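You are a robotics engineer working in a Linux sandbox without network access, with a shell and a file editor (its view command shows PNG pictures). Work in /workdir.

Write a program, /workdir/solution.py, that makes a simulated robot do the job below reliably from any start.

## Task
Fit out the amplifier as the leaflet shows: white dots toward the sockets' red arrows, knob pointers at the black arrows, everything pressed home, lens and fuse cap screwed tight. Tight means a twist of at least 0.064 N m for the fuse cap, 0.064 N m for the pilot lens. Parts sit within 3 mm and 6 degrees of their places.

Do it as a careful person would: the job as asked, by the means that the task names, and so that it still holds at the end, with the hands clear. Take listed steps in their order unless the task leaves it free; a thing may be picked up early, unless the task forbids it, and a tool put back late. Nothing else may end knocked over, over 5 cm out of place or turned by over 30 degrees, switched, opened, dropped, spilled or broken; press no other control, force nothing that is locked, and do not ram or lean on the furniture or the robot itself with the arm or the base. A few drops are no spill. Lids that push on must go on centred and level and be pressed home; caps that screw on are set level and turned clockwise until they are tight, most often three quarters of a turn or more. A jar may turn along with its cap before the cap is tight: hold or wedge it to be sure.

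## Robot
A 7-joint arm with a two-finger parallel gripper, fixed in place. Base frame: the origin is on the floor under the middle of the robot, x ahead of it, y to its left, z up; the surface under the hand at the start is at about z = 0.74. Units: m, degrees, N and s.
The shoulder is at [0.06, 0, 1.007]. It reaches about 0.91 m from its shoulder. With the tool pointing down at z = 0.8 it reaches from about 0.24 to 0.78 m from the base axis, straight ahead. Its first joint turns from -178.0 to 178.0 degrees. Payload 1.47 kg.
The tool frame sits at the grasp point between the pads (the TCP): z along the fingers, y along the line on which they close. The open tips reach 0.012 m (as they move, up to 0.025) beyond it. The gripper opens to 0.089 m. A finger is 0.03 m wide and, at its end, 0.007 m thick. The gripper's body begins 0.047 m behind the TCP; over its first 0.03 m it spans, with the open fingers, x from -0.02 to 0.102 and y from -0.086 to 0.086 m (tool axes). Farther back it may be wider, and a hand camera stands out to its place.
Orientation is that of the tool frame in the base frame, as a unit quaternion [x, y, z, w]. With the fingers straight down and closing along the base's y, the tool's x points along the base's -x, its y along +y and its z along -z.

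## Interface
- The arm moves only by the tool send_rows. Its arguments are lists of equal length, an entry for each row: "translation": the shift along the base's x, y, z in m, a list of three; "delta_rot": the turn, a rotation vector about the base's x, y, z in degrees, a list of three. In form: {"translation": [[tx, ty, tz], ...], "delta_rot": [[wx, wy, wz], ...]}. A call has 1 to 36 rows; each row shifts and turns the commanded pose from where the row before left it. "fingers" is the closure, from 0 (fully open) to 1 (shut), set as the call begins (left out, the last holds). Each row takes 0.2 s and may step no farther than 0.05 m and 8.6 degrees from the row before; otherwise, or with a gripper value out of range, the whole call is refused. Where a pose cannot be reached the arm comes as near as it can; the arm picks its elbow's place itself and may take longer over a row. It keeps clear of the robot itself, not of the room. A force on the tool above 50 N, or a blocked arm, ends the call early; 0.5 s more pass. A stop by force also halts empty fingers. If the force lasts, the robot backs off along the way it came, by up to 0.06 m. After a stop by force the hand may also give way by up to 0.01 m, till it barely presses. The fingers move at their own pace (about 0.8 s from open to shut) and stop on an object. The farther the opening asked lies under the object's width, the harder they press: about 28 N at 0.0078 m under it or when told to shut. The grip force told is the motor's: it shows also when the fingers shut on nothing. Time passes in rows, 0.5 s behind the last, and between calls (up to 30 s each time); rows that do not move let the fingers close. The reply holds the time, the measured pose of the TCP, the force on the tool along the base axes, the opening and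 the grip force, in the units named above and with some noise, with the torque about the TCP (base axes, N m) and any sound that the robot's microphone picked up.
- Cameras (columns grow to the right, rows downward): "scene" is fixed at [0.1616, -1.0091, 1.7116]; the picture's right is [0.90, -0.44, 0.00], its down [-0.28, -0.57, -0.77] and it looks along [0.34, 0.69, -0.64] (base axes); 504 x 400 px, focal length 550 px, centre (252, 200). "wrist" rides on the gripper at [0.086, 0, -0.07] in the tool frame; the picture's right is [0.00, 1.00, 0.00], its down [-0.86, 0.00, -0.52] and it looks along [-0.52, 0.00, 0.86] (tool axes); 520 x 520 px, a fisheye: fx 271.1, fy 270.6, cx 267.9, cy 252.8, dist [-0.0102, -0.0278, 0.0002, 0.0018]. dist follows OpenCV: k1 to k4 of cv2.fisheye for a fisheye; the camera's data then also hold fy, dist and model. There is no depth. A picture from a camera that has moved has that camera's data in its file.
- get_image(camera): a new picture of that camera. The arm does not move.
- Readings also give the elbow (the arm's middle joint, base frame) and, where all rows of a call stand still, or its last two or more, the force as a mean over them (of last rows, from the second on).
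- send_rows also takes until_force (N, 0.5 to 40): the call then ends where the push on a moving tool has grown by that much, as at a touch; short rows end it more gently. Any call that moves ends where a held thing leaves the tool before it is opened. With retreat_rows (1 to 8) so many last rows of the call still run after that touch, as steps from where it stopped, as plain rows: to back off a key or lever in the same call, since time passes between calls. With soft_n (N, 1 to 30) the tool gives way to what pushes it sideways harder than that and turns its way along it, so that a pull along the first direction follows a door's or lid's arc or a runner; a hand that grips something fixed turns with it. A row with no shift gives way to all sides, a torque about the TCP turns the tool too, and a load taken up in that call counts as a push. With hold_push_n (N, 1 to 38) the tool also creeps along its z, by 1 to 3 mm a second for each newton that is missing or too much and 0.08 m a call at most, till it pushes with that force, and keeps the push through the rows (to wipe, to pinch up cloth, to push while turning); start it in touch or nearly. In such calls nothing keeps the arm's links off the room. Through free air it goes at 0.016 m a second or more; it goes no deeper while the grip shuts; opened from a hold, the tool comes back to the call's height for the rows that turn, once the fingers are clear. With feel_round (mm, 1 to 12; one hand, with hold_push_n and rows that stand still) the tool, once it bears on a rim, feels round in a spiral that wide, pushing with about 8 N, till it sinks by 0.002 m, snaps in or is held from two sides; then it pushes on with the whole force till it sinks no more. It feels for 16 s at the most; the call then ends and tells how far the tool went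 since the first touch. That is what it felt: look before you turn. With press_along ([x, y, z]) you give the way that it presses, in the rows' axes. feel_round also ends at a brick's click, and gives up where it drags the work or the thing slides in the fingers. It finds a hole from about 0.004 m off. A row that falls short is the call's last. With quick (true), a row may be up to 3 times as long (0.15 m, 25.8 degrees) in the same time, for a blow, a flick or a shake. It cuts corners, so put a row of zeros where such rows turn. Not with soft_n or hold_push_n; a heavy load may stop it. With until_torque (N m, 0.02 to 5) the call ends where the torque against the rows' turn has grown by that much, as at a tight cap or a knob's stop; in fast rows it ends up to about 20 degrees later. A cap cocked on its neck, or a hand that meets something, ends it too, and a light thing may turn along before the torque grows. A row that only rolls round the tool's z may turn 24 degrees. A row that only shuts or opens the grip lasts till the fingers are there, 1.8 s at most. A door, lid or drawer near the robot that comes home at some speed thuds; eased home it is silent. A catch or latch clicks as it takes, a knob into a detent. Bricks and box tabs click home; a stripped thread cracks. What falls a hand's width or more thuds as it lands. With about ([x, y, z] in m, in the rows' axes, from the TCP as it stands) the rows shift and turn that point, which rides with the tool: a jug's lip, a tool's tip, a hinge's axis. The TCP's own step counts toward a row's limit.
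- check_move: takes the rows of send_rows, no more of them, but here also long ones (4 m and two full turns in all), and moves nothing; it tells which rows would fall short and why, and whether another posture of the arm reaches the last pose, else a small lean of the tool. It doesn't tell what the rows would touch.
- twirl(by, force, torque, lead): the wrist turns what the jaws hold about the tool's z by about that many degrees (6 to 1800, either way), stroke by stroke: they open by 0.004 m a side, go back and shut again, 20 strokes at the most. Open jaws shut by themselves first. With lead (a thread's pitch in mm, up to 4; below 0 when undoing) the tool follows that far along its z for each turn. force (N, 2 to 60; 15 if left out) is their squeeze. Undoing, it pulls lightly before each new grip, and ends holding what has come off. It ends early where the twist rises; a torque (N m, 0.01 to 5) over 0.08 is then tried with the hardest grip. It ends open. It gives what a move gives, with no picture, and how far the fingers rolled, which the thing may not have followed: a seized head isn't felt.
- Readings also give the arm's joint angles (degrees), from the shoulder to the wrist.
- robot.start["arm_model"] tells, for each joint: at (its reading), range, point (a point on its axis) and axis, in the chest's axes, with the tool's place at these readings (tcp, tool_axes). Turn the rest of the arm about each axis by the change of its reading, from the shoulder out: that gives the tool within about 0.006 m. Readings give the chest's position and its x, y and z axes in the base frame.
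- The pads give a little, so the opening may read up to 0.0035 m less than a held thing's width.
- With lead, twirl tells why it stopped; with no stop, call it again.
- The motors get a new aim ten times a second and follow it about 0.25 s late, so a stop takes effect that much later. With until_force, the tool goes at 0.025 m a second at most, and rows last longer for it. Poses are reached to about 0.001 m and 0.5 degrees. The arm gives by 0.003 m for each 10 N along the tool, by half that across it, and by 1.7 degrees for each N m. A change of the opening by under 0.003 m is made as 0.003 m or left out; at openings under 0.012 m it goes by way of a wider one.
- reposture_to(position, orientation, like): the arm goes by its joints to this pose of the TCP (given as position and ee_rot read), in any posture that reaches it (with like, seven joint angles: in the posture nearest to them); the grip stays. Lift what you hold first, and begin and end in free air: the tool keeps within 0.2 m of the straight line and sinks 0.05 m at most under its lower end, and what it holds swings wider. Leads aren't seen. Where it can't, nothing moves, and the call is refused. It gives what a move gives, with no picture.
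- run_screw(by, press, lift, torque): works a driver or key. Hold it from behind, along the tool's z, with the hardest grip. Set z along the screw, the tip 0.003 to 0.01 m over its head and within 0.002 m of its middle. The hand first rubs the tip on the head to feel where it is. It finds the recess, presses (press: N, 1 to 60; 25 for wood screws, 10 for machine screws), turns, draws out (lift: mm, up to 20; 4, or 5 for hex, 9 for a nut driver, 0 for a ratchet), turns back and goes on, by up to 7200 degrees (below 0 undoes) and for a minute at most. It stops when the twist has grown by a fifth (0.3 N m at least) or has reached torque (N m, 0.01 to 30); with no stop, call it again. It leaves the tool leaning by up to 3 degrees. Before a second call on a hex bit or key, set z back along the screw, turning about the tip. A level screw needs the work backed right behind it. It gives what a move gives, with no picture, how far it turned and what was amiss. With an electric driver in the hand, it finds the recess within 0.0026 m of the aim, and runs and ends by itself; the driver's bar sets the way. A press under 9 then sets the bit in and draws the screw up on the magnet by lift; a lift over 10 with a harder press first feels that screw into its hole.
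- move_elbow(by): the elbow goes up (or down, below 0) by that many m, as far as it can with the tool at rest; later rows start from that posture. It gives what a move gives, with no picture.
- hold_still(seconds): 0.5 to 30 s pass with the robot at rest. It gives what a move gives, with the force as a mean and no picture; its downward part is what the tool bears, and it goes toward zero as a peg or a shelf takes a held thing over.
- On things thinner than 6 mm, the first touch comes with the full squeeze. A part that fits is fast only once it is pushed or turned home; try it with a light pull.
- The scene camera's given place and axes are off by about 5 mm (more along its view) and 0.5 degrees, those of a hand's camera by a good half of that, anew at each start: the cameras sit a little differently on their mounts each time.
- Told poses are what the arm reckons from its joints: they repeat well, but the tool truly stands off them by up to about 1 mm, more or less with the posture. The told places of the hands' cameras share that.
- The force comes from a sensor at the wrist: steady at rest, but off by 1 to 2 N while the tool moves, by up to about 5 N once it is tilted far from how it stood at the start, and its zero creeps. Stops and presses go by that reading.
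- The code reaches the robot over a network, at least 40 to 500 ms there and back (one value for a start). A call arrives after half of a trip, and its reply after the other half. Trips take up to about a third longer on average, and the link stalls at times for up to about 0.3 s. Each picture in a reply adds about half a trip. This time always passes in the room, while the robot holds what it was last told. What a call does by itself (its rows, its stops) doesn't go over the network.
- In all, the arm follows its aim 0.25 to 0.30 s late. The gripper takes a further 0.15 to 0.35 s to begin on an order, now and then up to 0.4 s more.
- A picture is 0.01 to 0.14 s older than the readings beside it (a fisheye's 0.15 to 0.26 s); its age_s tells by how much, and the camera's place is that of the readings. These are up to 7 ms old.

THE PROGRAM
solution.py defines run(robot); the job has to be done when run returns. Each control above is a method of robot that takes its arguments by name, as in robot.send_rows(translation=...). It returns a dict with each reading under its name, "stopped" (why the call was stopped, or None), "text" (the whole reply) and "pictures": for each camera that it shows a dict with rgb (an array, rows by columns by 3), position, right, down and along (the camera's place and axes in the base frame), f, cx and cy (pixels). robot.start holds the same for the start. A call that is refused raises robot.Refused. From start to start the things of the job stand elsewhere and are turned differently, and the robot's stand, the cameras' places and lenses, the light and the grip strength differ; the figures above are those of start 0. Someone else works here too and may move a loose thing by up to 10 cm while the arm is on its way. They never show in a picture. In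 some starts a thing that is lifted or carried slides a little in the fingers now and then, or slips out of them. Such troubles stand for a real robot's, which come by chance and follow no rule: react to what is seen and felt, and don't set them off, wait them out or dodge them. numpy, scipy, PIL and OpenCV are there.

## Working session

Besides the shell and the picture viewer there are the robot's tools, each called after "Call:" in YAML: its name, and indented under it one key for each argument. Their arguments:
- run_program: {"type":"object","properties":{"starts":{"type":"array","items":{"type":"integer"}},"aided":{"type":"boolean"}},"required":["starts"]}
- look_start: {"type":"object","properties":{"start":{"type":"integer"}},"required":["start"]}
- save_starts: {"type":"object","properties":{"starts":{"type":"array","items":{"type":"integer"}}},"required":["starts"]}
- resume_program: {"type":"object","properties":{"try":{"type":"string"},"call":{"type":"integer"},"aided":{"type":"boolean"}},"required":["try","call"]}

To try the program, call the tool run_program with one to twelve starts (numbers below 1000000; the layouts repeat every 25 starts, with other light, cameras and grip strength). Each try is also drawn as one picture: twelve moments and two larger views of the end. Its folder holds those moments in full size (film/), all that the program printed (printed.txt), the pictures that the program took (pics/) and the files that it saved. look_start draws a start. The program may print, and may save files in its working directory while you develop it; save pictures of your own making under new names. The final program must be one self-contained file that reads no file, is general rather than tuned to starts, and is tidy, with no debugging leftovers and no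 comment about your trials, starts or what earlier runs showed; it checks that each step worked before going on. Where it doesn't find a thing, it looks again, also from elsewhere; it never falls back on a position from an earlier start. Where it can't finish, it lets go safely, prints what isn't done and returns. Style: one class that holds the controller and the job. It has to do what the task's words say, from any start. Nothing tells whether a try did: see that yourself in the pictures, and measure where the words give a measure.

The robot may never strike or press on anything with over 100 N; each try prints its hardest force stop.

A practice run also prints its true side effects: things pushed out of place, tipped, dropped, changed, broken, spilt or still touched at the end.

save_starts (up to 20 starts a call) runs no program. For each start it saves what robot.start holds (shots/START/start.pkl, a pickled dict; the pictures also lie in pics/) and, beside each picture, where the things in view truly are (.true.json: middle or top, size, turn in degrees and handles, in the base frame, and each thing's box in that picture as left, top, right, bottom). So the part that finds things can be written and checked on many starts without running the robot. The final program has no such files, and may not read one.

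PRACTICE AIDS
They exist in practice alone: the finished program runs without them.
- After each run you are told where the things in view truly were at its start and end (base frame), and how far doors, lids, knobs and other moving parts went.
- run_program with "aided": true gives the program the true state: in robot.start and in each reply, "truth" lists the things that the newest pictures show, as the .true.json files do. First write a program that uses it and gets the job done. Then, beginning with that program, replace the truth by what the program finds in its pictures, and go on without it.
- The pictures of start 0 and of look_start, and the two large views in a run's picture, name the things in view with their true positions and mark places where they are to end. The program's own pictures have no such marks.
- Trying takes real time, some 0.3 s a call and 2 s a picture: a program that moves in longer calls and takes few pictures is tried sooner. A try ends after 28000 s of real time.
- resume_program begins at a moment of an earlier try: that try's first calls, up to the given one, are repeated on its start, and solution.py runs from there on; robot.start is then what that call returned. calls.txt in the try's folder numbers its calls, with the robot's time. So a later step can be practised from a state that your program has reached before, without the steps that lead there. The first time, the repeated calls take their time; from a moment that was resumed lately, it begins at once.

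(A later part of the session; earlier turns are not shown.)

Call:
run_program:
  starts: [189,177,194,180,182,184,185,198,199,190,186,178]
  aided: true

```text
start 189: the program ran to its end; ended at 2429 s after 1475 calls; force stops 0; side effects: none; picture: runs/038_start189/film.png
truly, at the start (base frame, m): plug-in capacitor middle [0.603, -0.225, 0.765], turned -33.0 degrees; rectifier valve middle [0.517, 0.072, 0.766], turned 0.0 degrees; preamp valve middle [0.396, -0.251, 0.755], turned -171.0 degrees; preamp valve middle [0.506, -0.354, 0.755], turned -118.0 degrees; power valve middle [0.432, 0.114, 0.756], turned 2.0 degrees; power valve middle [0.645, 0.245, 0.794], turned 100.0 degrees; valve shield middle [0.676, -0.312, 0.767], turned -18.0 degrees; valve shield middle [0.433, -0.329, 0.766], turned -175.0 degrees; valve guard middle [0.526, 0.297, 0.789], turned -3.0 degrees; fuse cap middle [0.698, 0.26, 0.76], turned 175.0 degrees; pilot lens middle [0.674, 0.366, 0.757], turned 133.0 degrees; pointer knob middle [0.651, -0.219, 0.756], turned 56.0 degrees; pointer knob middle [0.697, -0.175, 0.756], turned 6.0 degrees; pointer knob middle [0.708, -0.245, 0.756], turned 100.0 degrees; amplifier leaflet middle [0.323, 0.304, 0.873], turned 90.0 degrees; amplifier chassis middle [0.635, 0.02, 0.809], turned 90.0 degrees
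truly, at the end (base frame, m): plug-in capacitor middle [0.574, -0.013, 0.845], turned 89.0 degrees; rectifier valve middle [0.574, 0.051, 0.855], turned 90.0 degrees; preamp valve middle [0.644, -0.044, 0.84], turned 89.0 degrees; power valve middle [0.645, 0.118, 0.85], turned 90.0 degrees; power valve middle [0.644, 0.064, 0.85], turned 91.0 degrees; valve shield middle [0.644, -0.044, 0.843], turned -23.0 degrees; valve shield middle [0.644, -0.107, 0.843], turned 122.0 degrees; valve guard middle [0.645, 0.091, 0.855], turned 90.0 degrees; fuse cap middle [0.701, 0.136, 0.83], turned -105.0 degrees; pilot lens middle [0.701, 0.073, 0.817], turned 122.0 degrees; pointer knob middle [0.7, -0.102, 0.816], turned 91.0 degrees; pointer knob middle [0.7, -0.047, 0.816], turned 91.0 degrees; pointer knob middle [0.7, 0.008, 0.816], turned 90.0 degrees; amplifier chassis middle [0.636, 0.018, 0.809], turned 90.0 degrees; brown kit board middle [0.596, 0.019, 0.757], turned 90.0 degrees; amplifier leaflet middle [0.322, 0.304, 0.873], turned 90.0 degrees
the rectifier didn't go into its place; trying again
the capacitor slipped out of the fingers; trying again
the amplifier is fitted out

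start 177: the program ran to its end; ended at 3736 s after 2236 calls; force stops 0; side effects: none; picture: runs/038_start177/film.png
truly, at the start (base frame, m): plug-in capacitor middle [0.65, 0.244, 0.765], turned -116.0 degrees; rectifier valve middle [0.772, -0.187, 0.766], turned -59.0 degrees; preamp valve middle [0.691, 0.175, 0.763], turned -76.0 degrees; preamp valve middle [0.649, 0.317, 0.763], turned 74.0 degrees; power valve middle [0.754, -0.126, 0.763], turned 148.0 degrees; power valve middle [0.592, -0.272, 0.763], turned 63.0 degrees; valve shield middle [0.565, 0.288, 0.768], turned -112.0 degrees; valve shield middle [0.77, 0.264, 0.768], turned -121.0 degrees; valve guard middle [0.69, -0.325, 0.798], turned 0.0 degrees; fuse cap middle [0.567, -0.33, 0.76], turned -5.0 degrees; pilot lens middle [0.576, -0.403, 0.75], turned 165.0 degrees; pointer knob middle [0.589, 0.218, 0.756], turned -74.0 degrees; pointer knob middle [0.532, 0.226, 0.756], turned -144.0 degrees; pointer knob middle [0.497, 0.28, 0.753], turned 21.0 degrees; amplifier chassis middle [0.615, -0.02, 0.809], turned -90.0 degrees; brown kit board middle [0.655, -0.02, 0.757], turned -90.0 degrees
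truly, at the end (base frame, m): cartridge fuse middle [0.551, -0.138, 0.822], turned -45.0 degrees; plug-in capacitor middle [0.677, 0.012, 0.845], turned -91.0 degrees; rectifier valve middle [0.677, -0.052, 0.855], turned -88.0 degrees; preamp valve middle [0.607, 0.105, 0.84], turned -90.0 degrees; preamp valve middle [0.607, 0.042, 0.84], turned -90.0 degrees; power valve middle [0.607, -0.066, 0.85], turned -89.0 degrees; power valve middle [0.607, -0.12, 0.85], turned -88.0 degrees; valve shield middle [0.607, 0.105, 0.843], turned -54.0 degrees; valve shield middle [0.607, 0.042, 0.843], turned -67.0 degrees; valve guard middle [0.607, -0.093, 0.855], turned -90.0 degrees; fuse cap middle [0.567, -0.33, 0.76], turned -5.0 degrees; pilot lens middle [0.43, -0.281, 0.75], turned -12.0 degrees; pointer knob middle [0.589, 0.218, 0.756], turned -74.0 degrees; pointer knob middle [0.532, 0.226, 0.756], turned -144.0 degrees; pointer knob middle [0.497, 0.28, 0.753], turned 21.0 degrees; amplifier chassis middle [0.615, -0.02, 0.809], turned -90.0 degrees
a move was stopped: the held thing left the tool; the commanded pose is now the measured one; trying again
the power valve didn't go into its place; trying again
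the power valve didn't go into its place; trying again
a move was stopped: the held thing left the tool; the commanded pose is now the measured one; trying again
the lens wasn't found; trying again
the lens wasn't found; trying again
the lens wasn't found; trying again
no way to take the lens; trying again
no way to take the lens; trying again
no way to take the lens; trying again
no way to take the lens; trying again
no way to take the lens; trying again
no way to take the lens; trying again
no way to take the lens; trying again
stopped: the lens couldn't be fitted
not done: lens, fuse cap, knob, knob, knob

start 194: the program ran to its end; ended at 2773 s after 1355 calls; force stops 0; side effects: none; picture: runs/038_start194/film.png
truly, at the start (base frame, m): plug-in capacitor middle [0.728, 0.049, 0.764], turned -118.0 degrees; rectifier valve middle [0.77, -0.193, 0.766], turned -47.0 degrees; preamp valve middle [0.646, 0.094, 0.763], turned 171.0 degrees; preamp valve middle [0.612, 0.143, 0.763], turned -129.0 degrees; power valve middle [0.803, -0.339, 0.762], turned -50.0 degrees; power valve middle [0.418, -0.513, 0.755], turned -134.0 degrees; valve shield middle [0.594, 0.215, 0.767], turned 133.0 degrees; valve shield middle [0.721, 0.172, 0.767], turned 130.0 degrees; valve guard middle [0.58, -0.409, 0.77], turned -110.0 degrees; fuse cap middle [0.511, -0.383, 0.76], turned -81.0 degrees; pilot lens middle [0.545, -0.466, 0.757], turned -89.0 degrees; pointer knob middle [0.6, 0.09, 0.756], turned -65.0 degrees; pointer knob middle [0.553, 0.083, 0.756], turned 24.0 degrees; pointer knob middle [0.533, 0.171, 0.756], turned -153.0 degrees; amplifier chassis middle [0.615, -0.12, 0.809], turned -90.0 degrees; brown kit board middle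 [0.655, -0.12, 0.757], turned -90.0 degrees
truly, at the end (base frame, m): plug-in capacitor middle [0.677, -0.088, 0.845], turned -91.0 degrees; rectifier valve middle [0.677, -0.152, 0.855], turned -91.0 degrees; power valve middle [0.607, -0.166, 0.85], turned -91.0 degrees; power valve middle [0.607, -0.22, 0.85], turned -91.0 degrees; valve shield middle [0.607, 0.005, 0.843], turned 114.0 degrees; valve shield middle [0.607, -0.058, 0.843], turned 7.0 degrees; valve guard middle [0.607, -0.193, 0.855], turned -90.0 degrees; fuse cap middle [0.551, -0.238, 0.83], turned -120.0 degrees; pilot lens middle [0.551, -0.175, 0.817], turned 66.0 degrees; pointer knob middle [0.551, -0.11, 0.816], turned -89.0 degrees; pointer knob middle [0.551, -0.055, 0.816], turned -89.0 degrees; pointer knob middle [0.551, 0.0, 0.816], turned -89.0 degrees; amplifier chassis middle [0.615, -0.12, 0.809], turned -90.0 degrees; brown kit board middle [0.655, -0.12, 0.757], turned -90.0 degrees; amplifier leaflet middle [0.93, -0.37, 0.873], turned -90.0 degrees
the amplifier is fitted out

start 180: the program ran to its end; ended at 2247 s after 1311 calls; force stops 0; side effects: none; picture: runs/038_start180/film.png
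truly, at the start (base frame, m): plug-in capacitor middle [0.585, 0.258, 0.765], turned -179.0 degrees; rectifier valve middle [0.706, -0.214, 0.766], turned 163.0 degrees; preamp valve middle [0.65, 0.241, 0.763], turned 65.0 degrees; preamp valve middle [0.687, 0.274, 0.763], turned 165.0 degrees; power valve middle [0.689, -0.149, 0.763], turned -174.0 degrees; power valve middle [0.529, -0.228, 0.763], turned 126.0 degrees; valve shield middle [0.699, 0.326, 0.767], turned -115.0 degrees; valve shield middle [0.42, 0.485, 0.76], turned 105.0 degrees; valve guard middle [0.61, -0.33, 0.77], turned 7.0 degrees; fuse cap middle [0.464, -0.283, 0.76], turned -176.0 degrees; pilot lens middle [0.403, -0.273, 0.75], turned 35.0 degrees; pointer knob middle [0.537, 0.184, 0.756], turned -93.0 degrees; pointer knob middle [0.441, 0.109, 0.749], turned 178.0 degrees; pointer knob middle [0.492, 0.245, 0.756], turned -80.0 degrees; amplifier chassis middle [0.565, -0.02, 0.809], turned -90.0 degrees; brown kit board middle [0.605, -0.02, 0.757], turned -90.0 degrees
truly, at the end (base frame, m): plug-in capacitor middle [0.627, 0.012, 0.845], turned -90.0 degrees; rectifier valve middle [0.627, -0.052, 0.855], turned -89.0 degrees; preamp valve middle [0.557, 0.105, 0.84], turned -89.0 degrees; preamp valve middle [0.557, 0.042, 0.84], turned -90.0 degrees; power valve middle [0.557, -0.12, 0.85], turned -90.0 degrees; power valve middle [0.557, -0.066, 0.85], turned -90.0 degrees; valve shield middle [0.557, 0.042, 0.843], turned -97.0 degrees; valve shield middle [0.557, 0.105, 0.843], turned -80.0 degrees; valve guard middle [0.557, -0.093, 0.855], turned -90.0 degrees; fuse cap middle [0.501, -0.138, 0.83], turned 117.0 degrees; pilot lens middle [0.501, -0.075, 0.817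], turned -29.0 degrees; pointer knob middle [0.501, 0.1, 0.816], turned -91.0 degrees; pointer knob middle [0.501, -0.01, 0.816], turned -90.0 degrees; pointer knob middle [0.501, 0.045, 0.816], turned -90.0 degrees; amplifier chassis middle [0.565, -0.02, 0.809], turned -90.0 degrees; brown kit board middle [0.605, -0.02, 0.757], turned -90.0 degrees
the amplifier is fitted out

start 182: the program ran to its end; ended at 2565 s after 1307 calls; force stops 0; side effects: none; picture: runs/038_start182/film.png
truly, at the start (base frame, m): plug-in capacitor middle [0.736, 0.191, 0.765], turned 19.0 degrees; rectifier valve middle [0.72, -0.164, 0.766], turned 76.0 degrees; preamp valve middle [0.625, 0.255, 0.784], turned -70.0 degrees; preamp valve middle [0.394, 0.368, 0.755], turned -177.0 degrees; power valve middle [0.737, 0.001, 0.763], turned -101.0 degrees; power valve middle [0.457, -0.323, 0.762], turned -147.0 degrees; valve shield middle [0.495, 0.353, 0.767], turned 148.0 degrees; valve shield middle [0.718, 0.316, 0.768], turned -117.0 degrees; valve guard middle [0.64, -0.275, 0.798], turned 0.0 degrees; fuse cap middle [0.457, -0.265, 0.76], turned -66.0 degrees; pilot lens middle [0.522, -0.296, 0.757], turned 169.0 degrees; pointer knob middle [0.55, 0.24, 0.756], turned -65.0 degrees; pointer knob middle [0.441, 0.183, 0.749], turned 36.0 degrees; pointer knob middle [0.442, 0.296, 0.749], turned -60.0 degrees
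truly, at the end (base frame, m): plug-in capacitor middle [0.627, 0.063, 0.845], turned -92.0 degrees; rectifier valve middle [0.627, -0.001, 0.855], turned -88.0 degrees; preamp valve middle [0.557, 0.156, 0.84], turned -90.0 degrees; preamp valve middle [0.557, 0.093, 0.84], turned -89.0 degrees; power valve middle [0.557, -0.015, 0.85], turned -90.0 degrees; power valve middle [0.556, -0.069, 0.85], turned -90.0 degrees; valve shield middle [0.557, 0.093, 0.843], turned -8.0 degrees; valve shield middle [0.557, 0.156, 0.843], turned -69.0 degrees; valve guard middle [0.556, -0.042, 0.855], turned 90.0 degrees; fuse cap middle [0.5, -0.087, 0.83], turned 135.0 degrees; pilot lens middle [0.501, -0.024, 0.817], turned -60.0 degrees; pointer knob middle [0.501, 0.096, 0.816], turned -89.0 degrees; pointer knob middle [0.501, 0.041, 0.816], turned -92.0 degrees; pointer knob middle [0.501, 0.151, 0.816], turned -91.0 degrees; amplifier chassis middle [0.565, 0.031, 0.809], turned -90.0 degrees; brown kit board middle [0.605, 0.03, 0.757], turned -90.0 degrees
the amplifier is fitted out

start 184: the program ran to its end; ended at 2157 s after 1259 calls; force stops 0; side effects: none; picture: runs/038_start184/film.png
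truly, at the start (base frame, m): plug-in capacitor middle [0.707, 0.238, 0.765], turned -88.0 degrees; rectifier valve middle [0.703, -0.193, 0.766], turned 123.0 degrees; preamp valve middle [0.623, 0.251, 0.763], turned 68.0 degrees; preamp valve middle [0.638, 0.32, 0.763], turned 28.0 degrees; power valve middle [0.736, 0.0, 0.763], turned 13.0 degrees; power valve middle [0.555, -0.245, 0.794], turned -80.0 degrees; valve shield middle [0.495, 0.291, 0.768], turned -88.0 degrees; valve shield middle [0.56, 0.272, 0.768], turned -21.0 degrees; valve guard middle [0.64, -0.325, 0.798], turned 0.0 degrees; fuse cap middle [0.482, -0.316, 0.76], turned -178.0 degrees; pilot lens middle [0.523, -0.4, 0.749], turned -132.0 degrees; pointer knob middle [0.55, 0.19, 0.756], turned -65.0 degrees; pointer knob middle [0.492, 0.19, 0.756], turned -130.0 degrees; pointer knob middle [0.492, 0.245, 0.756], turned -80.0 degrees
truly, at the end (base frame, m): plug-in capacitor middle [0.628, 0.012, 0.845], turned -89.0 degrees; rectifier valve middle [0.628, -0.052, 0.855], turned -89.0 degrees; preamp valve middle [0.558, 0.042, 0.84], turned -91.0 degrees; preamp valve middle [0.558, 0.105, 0.84], turned -89.0 degrees; power valve middle [0.558, -0.12, 0.85], turned -90.0 degrees; power valve middle [0.558, -0.066, 0.85], turned -90.0 degrees; valve shield middle [0.558, 0.042, 0.843], turned -110.0 degrees; valve shield middle [0.558, 0.105, 0.843], turned 81.0 degrees; valve guard middle [0.558, -0.093, 0.855], turned 90.0 degrees; fuse cap middle [0.502, -0.138, 0.83], turned 180.0 degrees; pilot lens middle [0.502, -0.075, 0.817], turned -172.0 degrees; pointer knob middle [0.502, 0.1, 0.816], turned -90.0 degrees; pointer knob middle [0.502, 0.045, 0.816], turned -90.0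 degrees; pointer knob middle [0.502, -0.01, 0.816], turned -91.0 degrees; amplifier chassis middle [0.566, -0.02, 0.809], turned -90.0 degrees; brown kit board middle [0.606, -0.02, 0.757], turned -90.0 degrees
the amplifier is fitted out

start 185: the program ran to its end; ended at 1993 s after 1159 calls; force stops 0; side effects: none; picture: runs/038_start185/film.png
truly, at the start (base frame, m): plug-in capacitor middle [0.714, 0.069, 0.765], turned 76.0 degrees; rectifier valve middle [0.731, -0.336, 0.766], turned -138.0 degrees; preamp valve middle [0.625, 0.105, 0.784], turned -70.0 degrees; preamp valve middle [0.625, 0.18, 0.784], turned -105.0 degrees; power valve middle [0.745, -0.225, 0.763], turned 44.0 degrees; power valve middle [0.332, -0.345, 0.755], turned 166.0 degrees; valve shield middle [0.563, 0.215, 0.767], turned 65.0 degrees; valve shield middle [0.75, 0.181, 0.767], turned -165.0 degrees; valve guard middle [0.64, -0.425, 0.798], turned 0.0 degrees; fuse cap middle [0.533, -0.405, 0.76], turned -119.0 degrees; pilot lens middle [0.513, -0.481, 0.753], turned -59.0 degrees; pointer knob middle [0.55, 0.09, 0.756], turned -65.0 degrees; pointer knob middle [0.469, 0.09, 0.756], turned 1.0 degrees; pointer knob middle [0.479, 0.193, 0.756], turned 114.0 degrees
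truly, at the end (base frame, m): plug-in capacitor middle [0.628, -0.089, 0.845], turned -89.0 degrees; rectifier valve middle [0.628, -0.153, 0.855], turned -91.0 degrees; power valve middle [0.558, -0.221, 0.85], turned -93.0 degrees; power valve middle [0.558, -0.167, 0.85], turned -91.0 degrees; valve shield middle [0.558, 0.004, 0.843], turned -113.0 degrees; valve shield middle [0.558, -0.059, 0.843], turned -127.0 degrees; valve guard middle [0.558, -0.194, 0.855], turned 90.0 degrees; fuse cap middle [0.502, -0.239, 0.83], turned -114.0 degrees; pilot lens middle [0.502, -0.176, 0.817], turned -38.0 degrees; pointer knob middle [0.502, -0.056, 0.816], turned -91.0 degrees; pointer knob middle [0.502, -0.111, 0.816], turned -90.0 degrees; pointer knob middle [0.502, -0.001, 0.816], turned -91.0 degrees; amplifier chassis middle [0.566, -0.121, 0.809], turned -90.0 degrees; brown kit board middle [0.606, -0.121, 0.757], turned -90.0 degrees; amplifier leaflet middle [0.88, -0.37, 0.873], turned -90.0 degrees
the amplifier is fitted out

start 198: the program ran to its end; ended at 3802 s after 2007 calls; force stops 0; side effects: none; picture: runs/038_start198/film.png
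truly, at the start (base frame, m): plug-in capacitor middle [0.708, 0.046, 0.765], turned 84.0 degrees; rectifier valve middle [0.717, -0.315, 0.766], turned -70.0 degrees; preamp valve middle [0.657, 0.144, 0.763], turned -100.0 degrees; preamp valve middle [0.738, 0.172, 0.763], turned -137.0 degrees; power valve middle [0.733, -0.183, 0.763], turned -41.0 degrees; power valve middle [0.537, -0.37, 0.763], turned 48.0 degrees; valve shield middle [0.549, 0.223, 0.767], turned -129.0 degrees; valve shield middle [0.474, 0.245, 0.765], turned 91.0 degrees; valve guard middle [0.667, -0.432, 0.77], turned -121.0 degrees; fuse cap middle [0.49, -0.38, 0.76], turned -90.0 degrees; pilot lens middle [0.465, -0.442, 0.757], turned 115.0 degrees; pointer knob middle [0.55, 0.09, 0.756], turned -65.0 degrees; pointer knob middle [0.492, 0.09, 0.756], turned -130.0 degrees; pointer knob middle [0.445, 0.15, 0.753], turned 80.0 degrees; amplifier chassis middle [0.565, -0.12, 0.809], turned -90.0 degrees; brown kit board middle [0.605, -0.12, 0.757], turned -90.0 degrees
truly, at the end (base frame, m): plug-in capacitor middle [0.627, -0.087, 0.845], turned -88.0 degrees; rectifier valve middle [0.626, -0.151, 0.855], turned -88.0 degrees; power valve middle [0.556, -0.165, 0.85], turned -92.0 degrees; power valve middle [0.556, -0.219, 0.852], turned -92.0 degrees; valve shield middle [0.557, -0.057, 0.843], turned 124.0 degrees; valve shield middle [0.557, 0.006, 0.843], turned -20.0 degrees; valve guard middle [0.556, -0.192, 0.855], turned 90.0 degrees; fuse cap middle [0.5, -0.237, 0.83], turned -157.0 degrees; pilot lens middle [0.5, -0.174, 0.817], turned 48.0 degrees; pointer knob middle [0.501, 0.001, 0.816], turned -90.0 degrees; pointer knob middle [0.501, -0.054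, 0.816], turned -92.0 degrees; pointer knob middle [0.5, -0.109, 0.816], turned -91.0 degrees; amplifier chassis middle [0.564, -0.119, 0.809], turned -90.0 degrees; brown kit board middle [0.605, -0.119, 0.757], turned -90.0 degrees; amplifier leaflet middle [0.88, -0.37, 0.873], turned -90.0 degrees
no clear way for the arm; trying again
no way to take the shield; trying again
a move was stopped: the held thing left the tool; the commanded pose is now the measured one; trying again
a move was stopped: the held thing left the tool; the commanded pose is now the measured one; trying again
something popped loose; a covered preamp valve can't be checked again
something popped loose; a covered preamp valve can't be checked again
something popped loose; a covered power valve can't be checked again
something popped loose; a covered power valve can't be checked again
the amplifier is fitted out

start 199: the program ran to its end; ended at 2502 s after 1307 calls; force stops 0; side effects: none; picture: runs/038_start199/film.png
truly, at the start (base frame, m): cartridge fuse middle [0.49, -0.03, 0.764], turned -90.0 degrees; plug-in capacitor middle [0.72, 0.329, 0.765], turned -61.0 degrees; rectifier valve middle [0.654, -0.061, 0.766], turned 5.0 degrees; preamp valve middle [0.612, 0.436, 0.763], turned -155.0 degrees; preamp valve middle [0.439, 0.485, 0.759], turned -134.0 degrees; power valve middle [0.701, 0.141, 0.763], turned -41.0 degrees; power valve middle [0.348, -0.06, 0.755], turned 157.0 degrees; valve shield middle [0.595, 0.508, 0.768], turned 115.0 degrees; valve shield middle [0.696, 0.511, 0.767], turned 148.0 degrees; valve guard middle [0.723, -0.01, 0.77], turned 86.0 degrees; fuse cap middle [0.513, -0.091, 0.76], turned 8.0 degrees; pilot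 lens middle [0.495, -0.166, 0.757], turned -159.0 degrees; pointer knob middle [0.55, 0.39, 0.756], turned -65.0 degrees; pointer knob middle [0.459, 0.385, 0.756], turned -14.0 degrees; pointer knob middle [0.501, 0.463, 0.756], turned -123.0 degrees; amplifier chassis middle [0.565, 0.18, 0.809], turned -90.0 degrees
truly, at the end (base frame, m): plug-in capacitor middle [0.627, 0.212, 0.845], turned -89.0 degrees; rectifier valve middle [0.627, 0.148, 0.855], turned -90.0 degrees; power valve middle [0.557, 0.133, 0.85], turned -91.0 degrees; power valve middle [0.557, 0.079, 0.85], turned -90.0 degrees; valve shield middle [0.557, 0.304, 0.843], turned -8.0 degrees; valve shield middle [0.557, 0.241, 0.843], turned -23.0 degrees; valve guard middle [0.557, 0.106, 0.855], turned -90.0 degrees; fuse cap middle [0.501, 0.061, 0.83], turned -165.0 degrees; pilot lens middle [0.501, 0.124, 0.817], turned -28.0 degrees; pointer knob middle [0.501, 0.299, 0.816], turned -88.0 degrees; pointer knob middle [0.501, 0.189, 0.816], turned -90.0 degrees; pointer knob middle [0.501, 0.244, 0.816], turned -90.0 degrees; amplifier chassis middle [0.565, 0.179, 0.809], turned -90.0 degrees; brown kit board middle [0.605, 0.18, 0.757], turned -90.0 degrees; amplifier leaflet middle [0.88, -0.07, 0.873], turned -90.0 degrees
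the amplifier is fitted out

start 190: the program ran to its end; ended at 2520 s after 1338 calls; force stops 0; side effects: none; picture: runs/038_start190/film.png
truly, at the start (base frame, m): cartridge fuse middle [0.29, -0.474, 0.764], turned -135.0 degrees; plug-in capacitor middle [0.724, -0.337, 0.764], turned 58.0 degrees; rectifier valve middle [0.64, -0.471, 0.766], turned -15.0 degrees; preamp valve middle [0.693, -0.261, 0.784], turned -115.0 degrees; preamp valve middle [0.67, -0.014, 0.755], turned 108.0 degrees; power valve middle [0.575, -0.545, 0.763], turned 40.0 degrees; power valve middle [0.325, -0.53, 0.794], turned -125.0 degrees; valve shield middle [0.865, -0.233, 0.759], turned 42.0 degrees; valve shield middle [0.711, -0.134, 0.767], turned 115.0 degrees; valve guard middle [0.329, -0.647, 0.798], turned -45.0 degrees; fuse cap middle [0.268, -0.552, 0.76], turned -95.0 degrees; pilot lens middle [0.224, -0.602, 0.757], turned -82.0 degrees; pointer knob middle [0.629, -0.219, 0.756], turned -110.0 degrees; pointer knob middle [0.528, -0.125, 0.749], turned -147.0 degrees; pointer knob middle [0.633, -0.1, 0.756], turned 65.0 degrees; amplifier chassis middle [0.492, -0.378, 0.809], turned -135.0 degrees
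truly, at the end (base frame, m): plug-in capacitor middle [0.558, -0.4, 0.845], turned -136.0 degrees; rectifier valve middle [0.513, -0.445, 0.855], turned -133.0 degrees; power valve middle [0.415, -0.444, 0.85], turned -136.0 degrees; power valve middle [0.453, -0.406, 0.85], turned -134.0 degrees; valve shield middle [0.529, -0.329, 0.843], turned -37.0 degrees; valve shield middle [0.574, -0.285, 0.843], turned 97.0 degrees; valve guard middle [0.434, -0.425, 0.855], turned 45.0 degrees; fuse cap middle [0.363, -0.417, 0.83], turned 95.0 degrees; pilot lens middle [0.407, -0.373, 0.817], turned -170.0 degrees; pointer knob middle [0.531, -0.249, 0.816], turned -134.0 degrees; pointer knob middle [0.492, -0.288, 0.816], turned -135.0 degrees; pointer knob middle [0.453, -0.327, 0.816], turned -137.0 degrees; amplifier chassis middle [0.491, -0.379, 0.809], turned -135.0 degrees; brown kit board middle [0.52, -0.407, 0.757], turned -135.0 degrees; amplifier leaflet middle [0.537, -0.778, 0.873], turned -135.0 degrees
the rectifier slipped out of the fingers; trying again
the capacitor touched too early; trying again
the amplifier is fitted out

start 186: the program ran to its end; ended at 2519 s after 1373 calls; force stops 0; side effects: none; picture: runs/038_start186/film.png
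truly, at the start (base frame, m): plug-in capacitor middle [0.7, 0.205, 0.789], turned -102.0 degrees; rectifier valve middle [0.727, -0.099, 0.766], turned 147.0 degrees; preamp valve middle [0.707, 0.118, 0.763], turned -154.0 degrees; preamp valve middle [0.668, 0.264, 0.763], turned -79.0 degrees; power valve middle [0.634, -0.199, 0.763], turned 84.0 degrees; power valve middle [0.537, -0.212, 0.763], turned 109.0 degrees; valve shield middle [0.559, 0.247, 0.768], turned 152.0 degrees; valve shield middle [0.694, 0.328, 0.767], turned 76.0 degrees; valve guard middle [0.681, -0.268, 0.783], turned -115.0 degrees; fuse cap middle [0.49, -0.28, 0.76], turned -90.0 degrees; pilot lens middle [0.473, -0.368, 0.757], turned 2.0 degrees; pointer knob middle [0.55, 0.19, 0.756], turned -65.0 degrees; pointer knob middle [0.442, 0.114, 0.749], turned -4.0 degrees; pointer knob middle [0.507, 0.305, 0.756], turned 33.0 degrees
truly, at the end (base frame, m): plug-in capacitor middle [0.627, 0.012, 0.845], turned -91.0 degrees; rectifier valve middle [0.627, -0.052, 0.855], turned -89.0 degrees; preamp valve middle [0.557, 0.042, 0.84], turned -89.0 degrees; preamp valve middle [0.557, 0.105, 0.84], turned -90.0 degrees; power valve middle [0.557, -0.066, 0.85], turned -88.0 degrees; power valve middle [0.557, -0.12, 0.85], turned -90.0 degrees; valve shield middle [0.557, 0.105, 0.843], turned -97.0 degrees; valve shield middle [0.557, 0.042, 0.843], turned -144.0 degrees; valve guard middle [0.557, -0.093, 0.855], turned 90.0 degrees; fuse cap middle [0.501, -0.138, 0.83], turned -145.0 degrees; pilot lens middle [0.501, -0.075, 0.817], turned -174.0 degrees; pointer knob middle [0.501, 0.045, 0.816], turned -89.0 degrees; pointer knob middle [0.501, -0.01, 0.816], turned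 -91.0 degrees; pointer knob middle [0.501, 0.1, 0.816], turned -89.0 degrees; amplifier chassis middle [0.565, -0.02, 0.809], turned -90.0 degrees; brown kit board middle [0.605, -0.02, 0.757], turned -90.0 degrees
the amplifier is fitted out

start 178: the program ran to its end; ended at 2827 s after 1595 calls; force stops 0; side effects: none; picture: runs/038_start178/film.png
truly, at the start (base frame, m): plug-in capacitor middle [0.77, -0.022, 0.765], turned 23.0 degrees; rectifier valve middle [0.786, -0.284, 0.766], turned 136.0 degrees; preamp valve middle [0.695, 0.028, 0.763], turned 80.0 degrees; preamp valve middle [0.703, 0.143, 0.763], turned 170.0 degrees; power valve middle [0.767, -0.107, 0.763], turned -96.0 degrees; power valve middle [0.536, -0.347, 0.763], turned 84.0 degrees; valve shield middle [0.5, 0.308, 0.76], turned 106.0 degrees; valve shield middle [0.798, 0.145, 0.767], turned 118.0 degrees; valve guard middle [0.69, -0.475, 0.798], turned 0.0 degrees; fuse cap middle [0.554, -0.424, 0.76], turned 20.0 degrees; pilot lens middle [0.504, -0.523, 0.754], turned 133.0 degrees; pointer knob middle [0.612, 0.019, 0.756], turned 65.0 degrees; pointer knob middle [0.527, 0.021, 0.756], turned 43.0 degrees; pointer knob middle [0.577, 0.08, 0.756], turned 61.0 degrees
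truly, at the end (base frame, m): plug-in capacitor middle [0.677, -0.138, 0.845], turned -92.0 degrees; rectifier valve middle [0.677, -0.202, 0.855], turned -90.0 degrees; power valve middle [0.607, -0.216, 0.85], turned -89.0 degrees; power valve middle [0.607, -0.27, 0.85], turned -90.0 degrees; valve shield middle [0.607, -0.108, 0.843], turned 166.0 degrees; valve shield middle [0.607, -0.045, 0.843], turned -23.0 degrees; valve guard middle [0.607, -0.243, 0.855], turned 90.0 degrees; fuse cap middle [0.551, -0.288, 0.83], turned 65.0 degrees; pilot lens middle [0.551, -0.225, 0.817], turned 174.0 degrees; pointer knob middle [0.551, -0.05, 0.816], turned -90.0 degrees; pointer knob middle [0.551, -0.16, 0.816], turned -90.0 degrees; pointer knob middle [0.551, -0.105, 0.816], turned -87.0 degrees; amplifier chassis middle [0.615, -0.17, 0.809], turned -90.0 degrees; brown kit board middle [0.655, -0.17, 0.757], turned -90.0 degrees; amplifier leaflet middle [0.93, -0.42, 0.873], turned -90.0 degrees
a move was stopped: the held thing left the tool; the commanded pose is now the measured one; trying again
no clear way for the arm; trying again
the amplifier is fitted out
```

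```bash
cd /workdir
grep -E "^[<>!MTP]" runs/038_start177/log.txt | awk '/screw_on lens/{f=1} f' | cut -c1-200 | head -90
```

```text
> screw_on lens [-64. -55. 807.] 12 5.20 call 1046
< locate . K[ -38.9 -383.4  749.6] tilt 144 head 39.8 q0.46 TRUE d[-0.  -0.4  1.1] tilt 139 yaw 165.0 ft [0.733, 0.766] 
< plan_hop lens hop(9.8/0.0 rest) lean 9>60 end K[-195. -285.  760.] pitch 134  cpu3
> take lens hop(9.8/0.0 rest) call 1054
< confirm True  
< lower  above -2.7 
MOVED pilot lens [-184.8 -261.7  750.7] tilt 139 yaw -12.0 call 1071
> survey . lens call 1074
< survey . kno[-27 238]0.84 kno[-83 246]0.65 kno[-117  299]0.60 fus[ -48 -310]0.66 lenNone0.46 cpu7
> survey . lens call 1145
< survey . kno[-83 246]0.81 kno[-27 238]0.80 kno[-117  300]0.63 fus[ -48 -310]0.62 lenNone0.62 cpu9
! locate the lens wasn't found
! screw_on the lens wasn't found
> recover call 1219
< check_chassis  [614.9 -19.2  -0.7] 0.03 
> screw_on lens [-64. -55. 807.] 12 5.20 call 1226
> survey . lens call 1226
< survey . kno[-27 238]0.80 kno[-83 246]0.65 kno[-117  299]0.61 fus[ -48 -311]0.62 lenNone0.62 cpu6
< locate . K[343.4  13.  750.5] tilt 89 head 141.3 q0.41 TRUE d[-528.3 -275.     0.2] tilt 139 yaw -12.0 ft [0.734, 0.765] cpu12
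< plan_hop lens hop(inf/0.0 final) lean 89>0 end K[-195. -285.  749.] pitch 0  cpu3
< plan_escape lens hop(inf/0.0 rest) lean 119>45 end K[-195. -285.  760.] pitch 30  
> make_room lens call 1263
> nudge lens call 1263
< plan_nudge None None
> survey . lens call 1269
< survey . kno[-26 238]0.97 kno[-83 246]0.74 kno[-117  300]0.59 fus[ -49 -310]0.60 lenNone0.41 cpu8
> survey . lens call 1339
< survey . kno[-27 238]0.81 kno[-84 246]0.82 kno[-118  300]0.63 fus[ -49 -309]0.62 lenNone0.44 cpu8
! locate the lens wasn't found
! screw_on the lens wasn't found
> recover call 1418
< check_chassis  [614.8 -19.6  -0.7] 0.04 
> screw_on lens [-64. -55. 807.] 12 5.20 call 1425
> survey . lens call 1425
< survey . kno[-27 238]0.80 kno[-83 246]0.65 kno[-117  300]0.62 fus[ -49 -310]0.64 lenNone0.46 cpu6
> survey . lens call 1506
< survey . kno[-84 247]0.82 kno[-27 238]0.76 kno[-117  300]0.63 fus[ -48 -309]0.63 lenNone0.55 cpu8
! locate the lens wasn't found
! screw_on the lens wasn't found
> recover call 1576
< check_chassis  [614.6 -19.1  -0.7] -0.09 
> screw_on lens [-64. -55. 807.] 12 5.20 call 1583
> survey . lens call 1583
< survey . kno[-27 238]0.81 kno[-83 245]0.77 kno[-121  299]0.63 fus[ -48 -310]0.61 lenNone0.55 cpu6
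> survey . lens call 1664
< survey . kno[-83 246]0.82 kno[-28 238]0.81 kno[-118  300]0.63 fus[ -48 -310]0.64 lenNone0.53 cpu9
< locate . K[ 48.4 587.6 771.7] tilt 16 head 2.4 q0.50 TRUE d[-233.8 -849.4  -21. ] tilt 139 yaw -12.0 ft [0.734, 0.765] cpu56
< plan_hop lens hop(inf/0.0 final) lean 16>0 end K[-195. -286.  749.] pitch 0  cpu3
< plan_escape lens hop(inf/0.0 rest) lean 38>45 end K[-226.  344.  760.] pitch 30  
> make_room lens call 1745
> nudge lens call 1745
< plan_nudge None None
< locate . K[ 45.4 580.7 776.5] tilt 17 head 3.0 q0.59 TRUE d[-230.9 -842.4  -25.8] tilt 139 yaw -12.0 ft [0.734, 0.765] 
< plan_hop lens hop(inf/0.0 final) lean 16>0 end K[-195. -286.  749.] pitch 0  cpu3
< plan_escape lens hop(inf/0.0 rest) lean 41>45 end K[-226.  344.  760.] pitch 30  
> make_room lens call 1754
> nudge lens call 1754
< plan_nudge None None
! make_room no way to take the lens
! screw_on no way to take the lens
> recover call 1754
< check_chassis  [614.6 -18.9  -0.7] -0.10 
> screw_on lens [-64. -55. 807.] 12 5.20 call 1761
> survey . lens call 1761
< survey . kno[-26 238]0.81 kno[-83 245]0.80 kno[-121  299]0.62 fus[ -48 -310]0.60 len[ 45 580]0.59 cpu6
< reconsider   cpu30
< locate . K[ 45.9 579.3 774.6] tilt 1 head 2.1 q0.55 TRUE d[-231.4 -841.3  -24. ] tilt 139 yaw -12.0 ft [0.734, 0.765] 
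< plan_screw lens hop(inf/12.8 final) lean 1>0 end K[-64. -55. 816.] pitch 0 5.0 
< plan_hop lens hop(inf/0.0 final) lean 1>0 end K[-194. -286.  749.] pitch 0  cpu4
< plan_escape lens hop(inf/0.0 rest) lean 31>45 end K[-194. -286.  760.] pitch 30  
> make_room lens call 1850
> nudge lens call 1850
< plan_nudge None None
< locate . K[ 44.2 578.3 777.1] tilt 2 head 2.1 q0.57 TRUE d[-229.7 -840.4  -26.4] tilt 139 yaw -12.0 ft [0.734, 0.765] 
< plan_screw lens hop(inf/11.5 final) lean 1>0 end K[-64. -55. 816.] pitch 0 5.0 
< plan_hop lens hop(inf/0.0 final) lean 1>0 end K[-194. -286.  749.] pitch 0  cpu4
< plan_escape lens hop(inf/0.0 rest) lean 31>45 end K[-226.  344.  760.] pitch 30  
> make_room lens call 1860
> nudge lens call 1860
< plan_nudge None None
< locate . K[ 43.9 578.5 777.6] tilt 2 head 2.1 q0.56 TRUE d[-229.4 -840.5  -26.9] tilt 139 yaw -12.0 ft [0.734, 0.765] 
< plan_screw lens hop(inf/10.4 final) lean 2>0 end K[-64. -55. 816.] pitch 0 5.0 
< plan_hop lens hop(inf/0.0 final) lean 2>0 end K[-194. -286.  749.] pitch 0  cpu3
< plan_escape lens hop(inf/0.0 rest) lean 31>45 end K[-226.  344.  760.] pitch 30  
> make_room lens call 1870
> nudge lens call 1870
< plan_nudge None None
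! make_room no way to take the lens
! screw_on no way to take the lens
> recover call 1870
```

```bash
cd /workdir && grep -nE "^[<>!MTP]|heard: (pop|crash|thud|crack)|left the tool" runs/038_start198/log.txt | grep -vE "STROKE|confirm|check_chassis" | awk '/put_in shield/{f=1} f' | cut -c1-190 | head -130
```

```text
682:> put_in shield [ -8. 125. 805.] 72 8 call 607
688:< locate . K[-14.9 343.  767.5] tilt 90 head 146.1 q0.80 TRUE d[-0.5 -2.  -0.5] tilt 90 yaw -129.0 ft [0.745, 0.789] 
693:< end_is_closed True  
694:< plan_hop shiel hop(2.6/0.0 final) lean 29>60 end K[-195.  465.  779.] pitch 60  
695:> take shiel hop(2.6/0.0 rest) call 619
710:< lower  above -0.8 
717:MOVED valve shield [-193.9  463.6  779.1] tilt 0 yaw 101.0 call 640
725:< locate . K[-194.2  465.3  779. ] tilt 0 head 0.0 q0.84 TRUE d[ 0.3 -1.7  0.1] tilt 0 yaw 101.0 ft [0.74, 0.818] cpu5
729:! travel no clear way for the arm
730:! end_is_closed no clear way for the arm
731:! put_in no clear way for the arm
732:> recover call 651
737:> put_in shield [ -8. 125. 805.] 72 8 call 656
741:! travel no clear way for the arm
742:> survey . shield call 659
757:< survey . gua[ 102 -313]0.81 shiNone0.84 shi[-93 366]0.62 kno[-15 209]0.79 kno[-73 209]0.77 kno[-119  270]0.62 fus[ -76 -261]0.69 len[-101 -322]0.69 fus[ -75 -211]0.00 cpu13
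775:< locate . K[337.7  37.6 759.7] tilt 90 head 65.4 q0.37 TRUE d[-430.9  324.6    5.3] tilt 81 yaw 131.0 ft [0.738, 0.793] cpu30
779:< end_is_closed False  
780:< plan_hop shiel hop(inf/0.0 final) lean 89>0 end K[-195. -226.  779.] pitch 0  cpu2
781:< plan_escape shiel hop(inf/0.0 rest) lean 89>90 end K[-195. -226.  760.] pitch 89  cpu7
782:> make_room shield call 706
783:> nudge shield call 706
784:< plan_nudge None None
789:< locate . K[336.8  37.5 759.6] tilt 90 head 38.4 q0.37 TRUE d[-430.   324.7    5.5] tilt 81 yaw 131.0 ft [0.738, 0.793] 
793:< end_is_closed False  
794:< plan_hop shiel hop(inf/0.0 final) lean 89>0 end K[-195. -226.  779.] pitch 0  
795:< plan_escape shiel hop(inf/0.0 rest) lean 89>90 end K[-195. -226.  760.] pitch 89  cpu7
796:> make_room shield call 716
797:> nudge shield call 716
798:< plan_nudge None None
803:< locate . K[337.   37.6 759.6] tilt 90 head 55.9 q0.38 TRUE d[-430.2  324.6    5.4] tilt 81 yaw 131.0 ft [0.738, 0.793] 
807:< end_is_closed False  
808:< plan_hop shiel hop(inf/0.0 final) lean 89>0 end K[-195. -226.  779.] pitch 0  
809:< plan_escape shiel hop(inf/0.0 rest) lean 89>90 end K[-195. -226.  760.] pitch 89  cpu7
810:> make_room shield call 726
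811:> nudge shield call 726
812:< plan_nudge None None
813:! make_room no way to take the shield
814:! put_in no way to take the shield
815:> recover call 726
822:> put_in shield [ -8. 125. 805.] 72 8 call 733
828:< locate . K[-93.7 366.2 764.1] tilt 97 head -86.8 q0.54 TRUE d[ 1.  -2.2  0.9] tilt 81 yaw 131.0 ft [0.738, 0.793] 
833:< end_is_closed False  
834:< plan_hop shiel hop(3.5/0.0 final) lean 22>75 end K[-166.  434.  779.] pitch 75  
835:> take shiel hop(3.5/0.0 rest) call 745
850:< lower  above 6.6 
872:< locate . K[-198.7  385.4  759.5] tilt 90 head 62.7 q0.61 TRUE d[-5.  -3.3 -0.5] tilt 90 yaw -168.0 ft [0.732, 0.787] cpu5
880:< end_is_closed True  cpu4
881:< plan_hop shiel hop(3.2/0.0 final) lean 21>75 end K[-166.  434.  779.] pitch 75  
882:> take shiel hop(3.2/0.0 rest) call 794
894:< lower  above 38.8 
907:< locate . K[-159.8  421.2  779. ] tilt 0 head 120.0 q0.52 TRUE d[-3.8  7.8  0.1] tilt 179 yaw 115.0 ft [0.74, 0.818] cpu3
913:< end_is_closed False  
914:< plan_hop shiel hop(7.1/0.0 rest) lean 45>45 end K[-166.  434.  760.] pitch 134  
915:> take shiel hop(7.1/0.0 rest) call 825
931:< locate . K[-158.5  421.   779. ] tilt 0 head -0.0 q0.62 TRUE d[-5.1  8.1  0.1] tilt 179 yaw 115.0 ft [0.74, 0.818] cpu3
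937:< end_is_closed False  
938:< plan_hop shiel hop(7.1/0.0 rest) lean 45>45 end K[-166.  434.  760.] pitch 134  
939:> take shiel hop(7.1/0.0 rest) call 848
956:< lower  above 26.4 cpu2
963:MOVED valve shield [-223.6  458.2  760.1] tilt 90 yaw 35.0 call 871
964:MOVED valve shield [-158.6  436.1  760.1] tilt 90 yaw 31.0 call 871
967:< locate . K[-167.2  432.7  759.5] tilt 90 head -72.5 q0.54 TRUE d[8.6 3.4 0.5] tilt 90 yaw 31.0 ft [0.734, 0.785] 
973:< end_is_closed False  
974:< plan_hop shiel hop(2.1/0.0 final) lean 44>45 end K[-166.  434.  779.] pitch 45  
975:> take shiel hop(2.1/0.0 rest) call 880
992:< lower  above 8.0 
1010:< locate . K[-231.7  436.7  759.8] tilt 90 head -63.1 q0.57 TRUE d[ 0.1 -1.5 -0.7] tilt 90 yaw 23.0 ft [0.737, 0.781] cpu5
1015:MOVED valve shield [-231.6  435.2  759.1] tilt 90 yaw 23.0 call 922
1016:MOVED valve shield [-172.6  430.1  782.1] tilt 169 yaw 122.0 call 922
1017:< end_is_closed False  
1018:< plan_hop shiel hop(2.0/0.0 final) lean 45>45 end K[-166.  434.  779.] pitch 45  
1019:> take shiel hop(2.0/0.0 rest) call 922
1033:< lower  above 38.6 
1041:MOVED valve shield [-162.6  437.1  857.1] tilt 0 yaw 173.0 call 943
1042:MOVED valve shield [-165.6  437.1  779.1] tilt 180 yaw 124.0 call 943
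1047:MOVED valve shield [-351.5  480.5  759.1] tilt 90 yaw 66.0 call 948
1048:< locate . K[-164.6  436.9  779. ] tilt 0 head 0.0 q0.50 TRUE d[-1.   0.2  0.1] tilt 180 yaw 123.0 ft [0.74, 0.818] cpu3
1054:< end_is_closed False  
1055:< plan_hop shiel hop(7.1/0.0 rest) lean 60>30 end K[-166.  434.  760.] pitch 119  
1056:> take shiel hop(7.1/0.0 rest) call 954
1070:< lower  above -0.7 
1077:MOVED valve shield [-164.6  435.1  760.1] tilt 90 yaw -150.0 call 974
1080:< locate . K[-164.8  435.4  759.5] tilt 90 head 121.2 q0.49 TRUE d[ 0.2 -0.3  0.5] tilt 90 yaw -150.0 ft [0.739, 0.78] 
1087:< end_is_closed False  
1088:< plan_hop shiel hop(2.1/0.0 final) lean 44>45 end K[-166.  434.  779.] pitch 45  
1089:> take shiel hop(2.1/0.0 rest) call 984
1106:< lower  above 0.5 
1114:MOVED valve shield [-166.6  433.1  779.1] tilt 0 yaw -5.0 call 1008
1119:< locate . K[-166.4  434.8  779. ] tilt 0 head -0.0 q0.86 TRUE d[-0.2 -1.8  0.1] tilt 0 yaw -5.0 ft [0.74, 0.818] cpu3
1125:< end_is_closed True  
1126:< plan_fit shiel hop(0.3/0.2 final) lean 0>0 end K[ -8. 125. 844.] pitch 0  
1127:> take shiel hop(0.3/0.2 final) call 1019
1141:< lower  above 2.0 
1142:< seat  above 2.0 
1154:< press -0.70 {'snap'} 
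1157:MOVED valve shield [ -8.3 122.7 843.1] tilt 0 yaw -20.0 call 1047
1159:> put_in shield [ -8.  62. 805.] 72 8 call 1047
1160:> survey . shield call 1047
1176:< survey . gua[ 102 -313]0.81 shi[337  38]0.38 kno[-14 210]0.86 kno[-73 209]0.76 kno[-119  269]0.66 fus[ -75 -260]0.67 len[-101 -322]0.68 fus[ -75 -210]0.00 cpu13
1183:< reconsider   cpu16
1190:< locate . K[-350.3  482.4  759.5] tilt 90 head 60.7 q0.41 TRUE d[-0.4 -1.3 -0.4] tilt 90 yaw 66.0 ft [0.732, 0.787] 
1195:< end_is_closed False  
1196:< plan_hop shiel hop(2.2/0.0 final) lean 45>45 end K[-225.  495.  779.] pitch 45  
1197:> take shiel hop(2.2/0.0 rest) call 1089
1212:< lower  above -0.1 
1220:MOVED valve shield [-223.7  494.7  779.1] tilt 180 yaw 10.0 call 1111
1223:< locate . K[-223.3  495.4  779. ] tilt 0 head -30.0 q0.55 TRUE d[-0.4 -0.7  0.1] tilt 180 yaw 10.0 ft [0.74, 0.818] cpu2
1228:< end_is_closed False  
1229:< plan_hop shiel hop(7.2/0.0 rest) lean 60>30 end K[-225.  495.  760.] pitch 119  
1230:> take shiel hop(7.2/0.0 rest) call 1119
1244:< lower  above 0.1 
1251:MOVED valve shield [-225.7  493.7  760.1] tilt 90 yaw 60.0 call 1139
1254:< locate . K[-226.5  494.7  759.5] tilt 90 head 127.4 q0.55 TRUE d[ 0.8 -1.   0.5] tilt 90 yaw 60.0 ft [0.739, 0.78] cpu2
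1258:< end_is_closed True  
1259:< plan_hop shiel hop(2.3/0.0 final) lean 44>45 end K[-225.  495.  779.] pitch 45  
1260:> take shiel hop(2.3/0.0 rest) call 1146
1268:   #1154 t2196 swing K[-218.  501.  818.] q[ 64  13  -3 132 -48  37 112] dq134 ['stopped: the held thing left the tool; the commanded pose is now the measured one']
1269:! travel a move was stopped: the held thing left the tool; the commanded pose is now the measured one
1270:! lower a move was stopped: the held thing left the tool; the commanded pose is now the measured one
1271:! put_in a move was stopped: the held thing left the tool; the commanded pose is now the measured one
1272:> recover call 1154
1278:MOVED valve shield [-189.7  503.6  760.1] tilt 90 yaw 74.0 call 1161
1280:> put_in shield [ -8.  62. 805.] 72 8 call 1161
1287:< locate . K[-192.3  497.   758.9] tilt 90 head 74.2 q0.57 TRUE d[2.4 6.2 1.2] tilt 90 yaw 74.0 ft [0.733, 0.786] 
1292:< end_is_closed False  
1293:> nudge shield call 1174
1294:< plan_nudge [-212.7  494.5  802.4] [ 7.3 27.  -0. ]
1306:MOVED valve shield [-186.8  516.2  759.1] tilt 90 yaw -105.0 call 1186
1309:< locate . K[-188.9  508.1  759.5] tilt 90 head -175.9 q0.59 TRUE d[ 2.1  8.2 -0.4] tilt 90 yaw -105.0 ft [0.737, 0.781] 
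```

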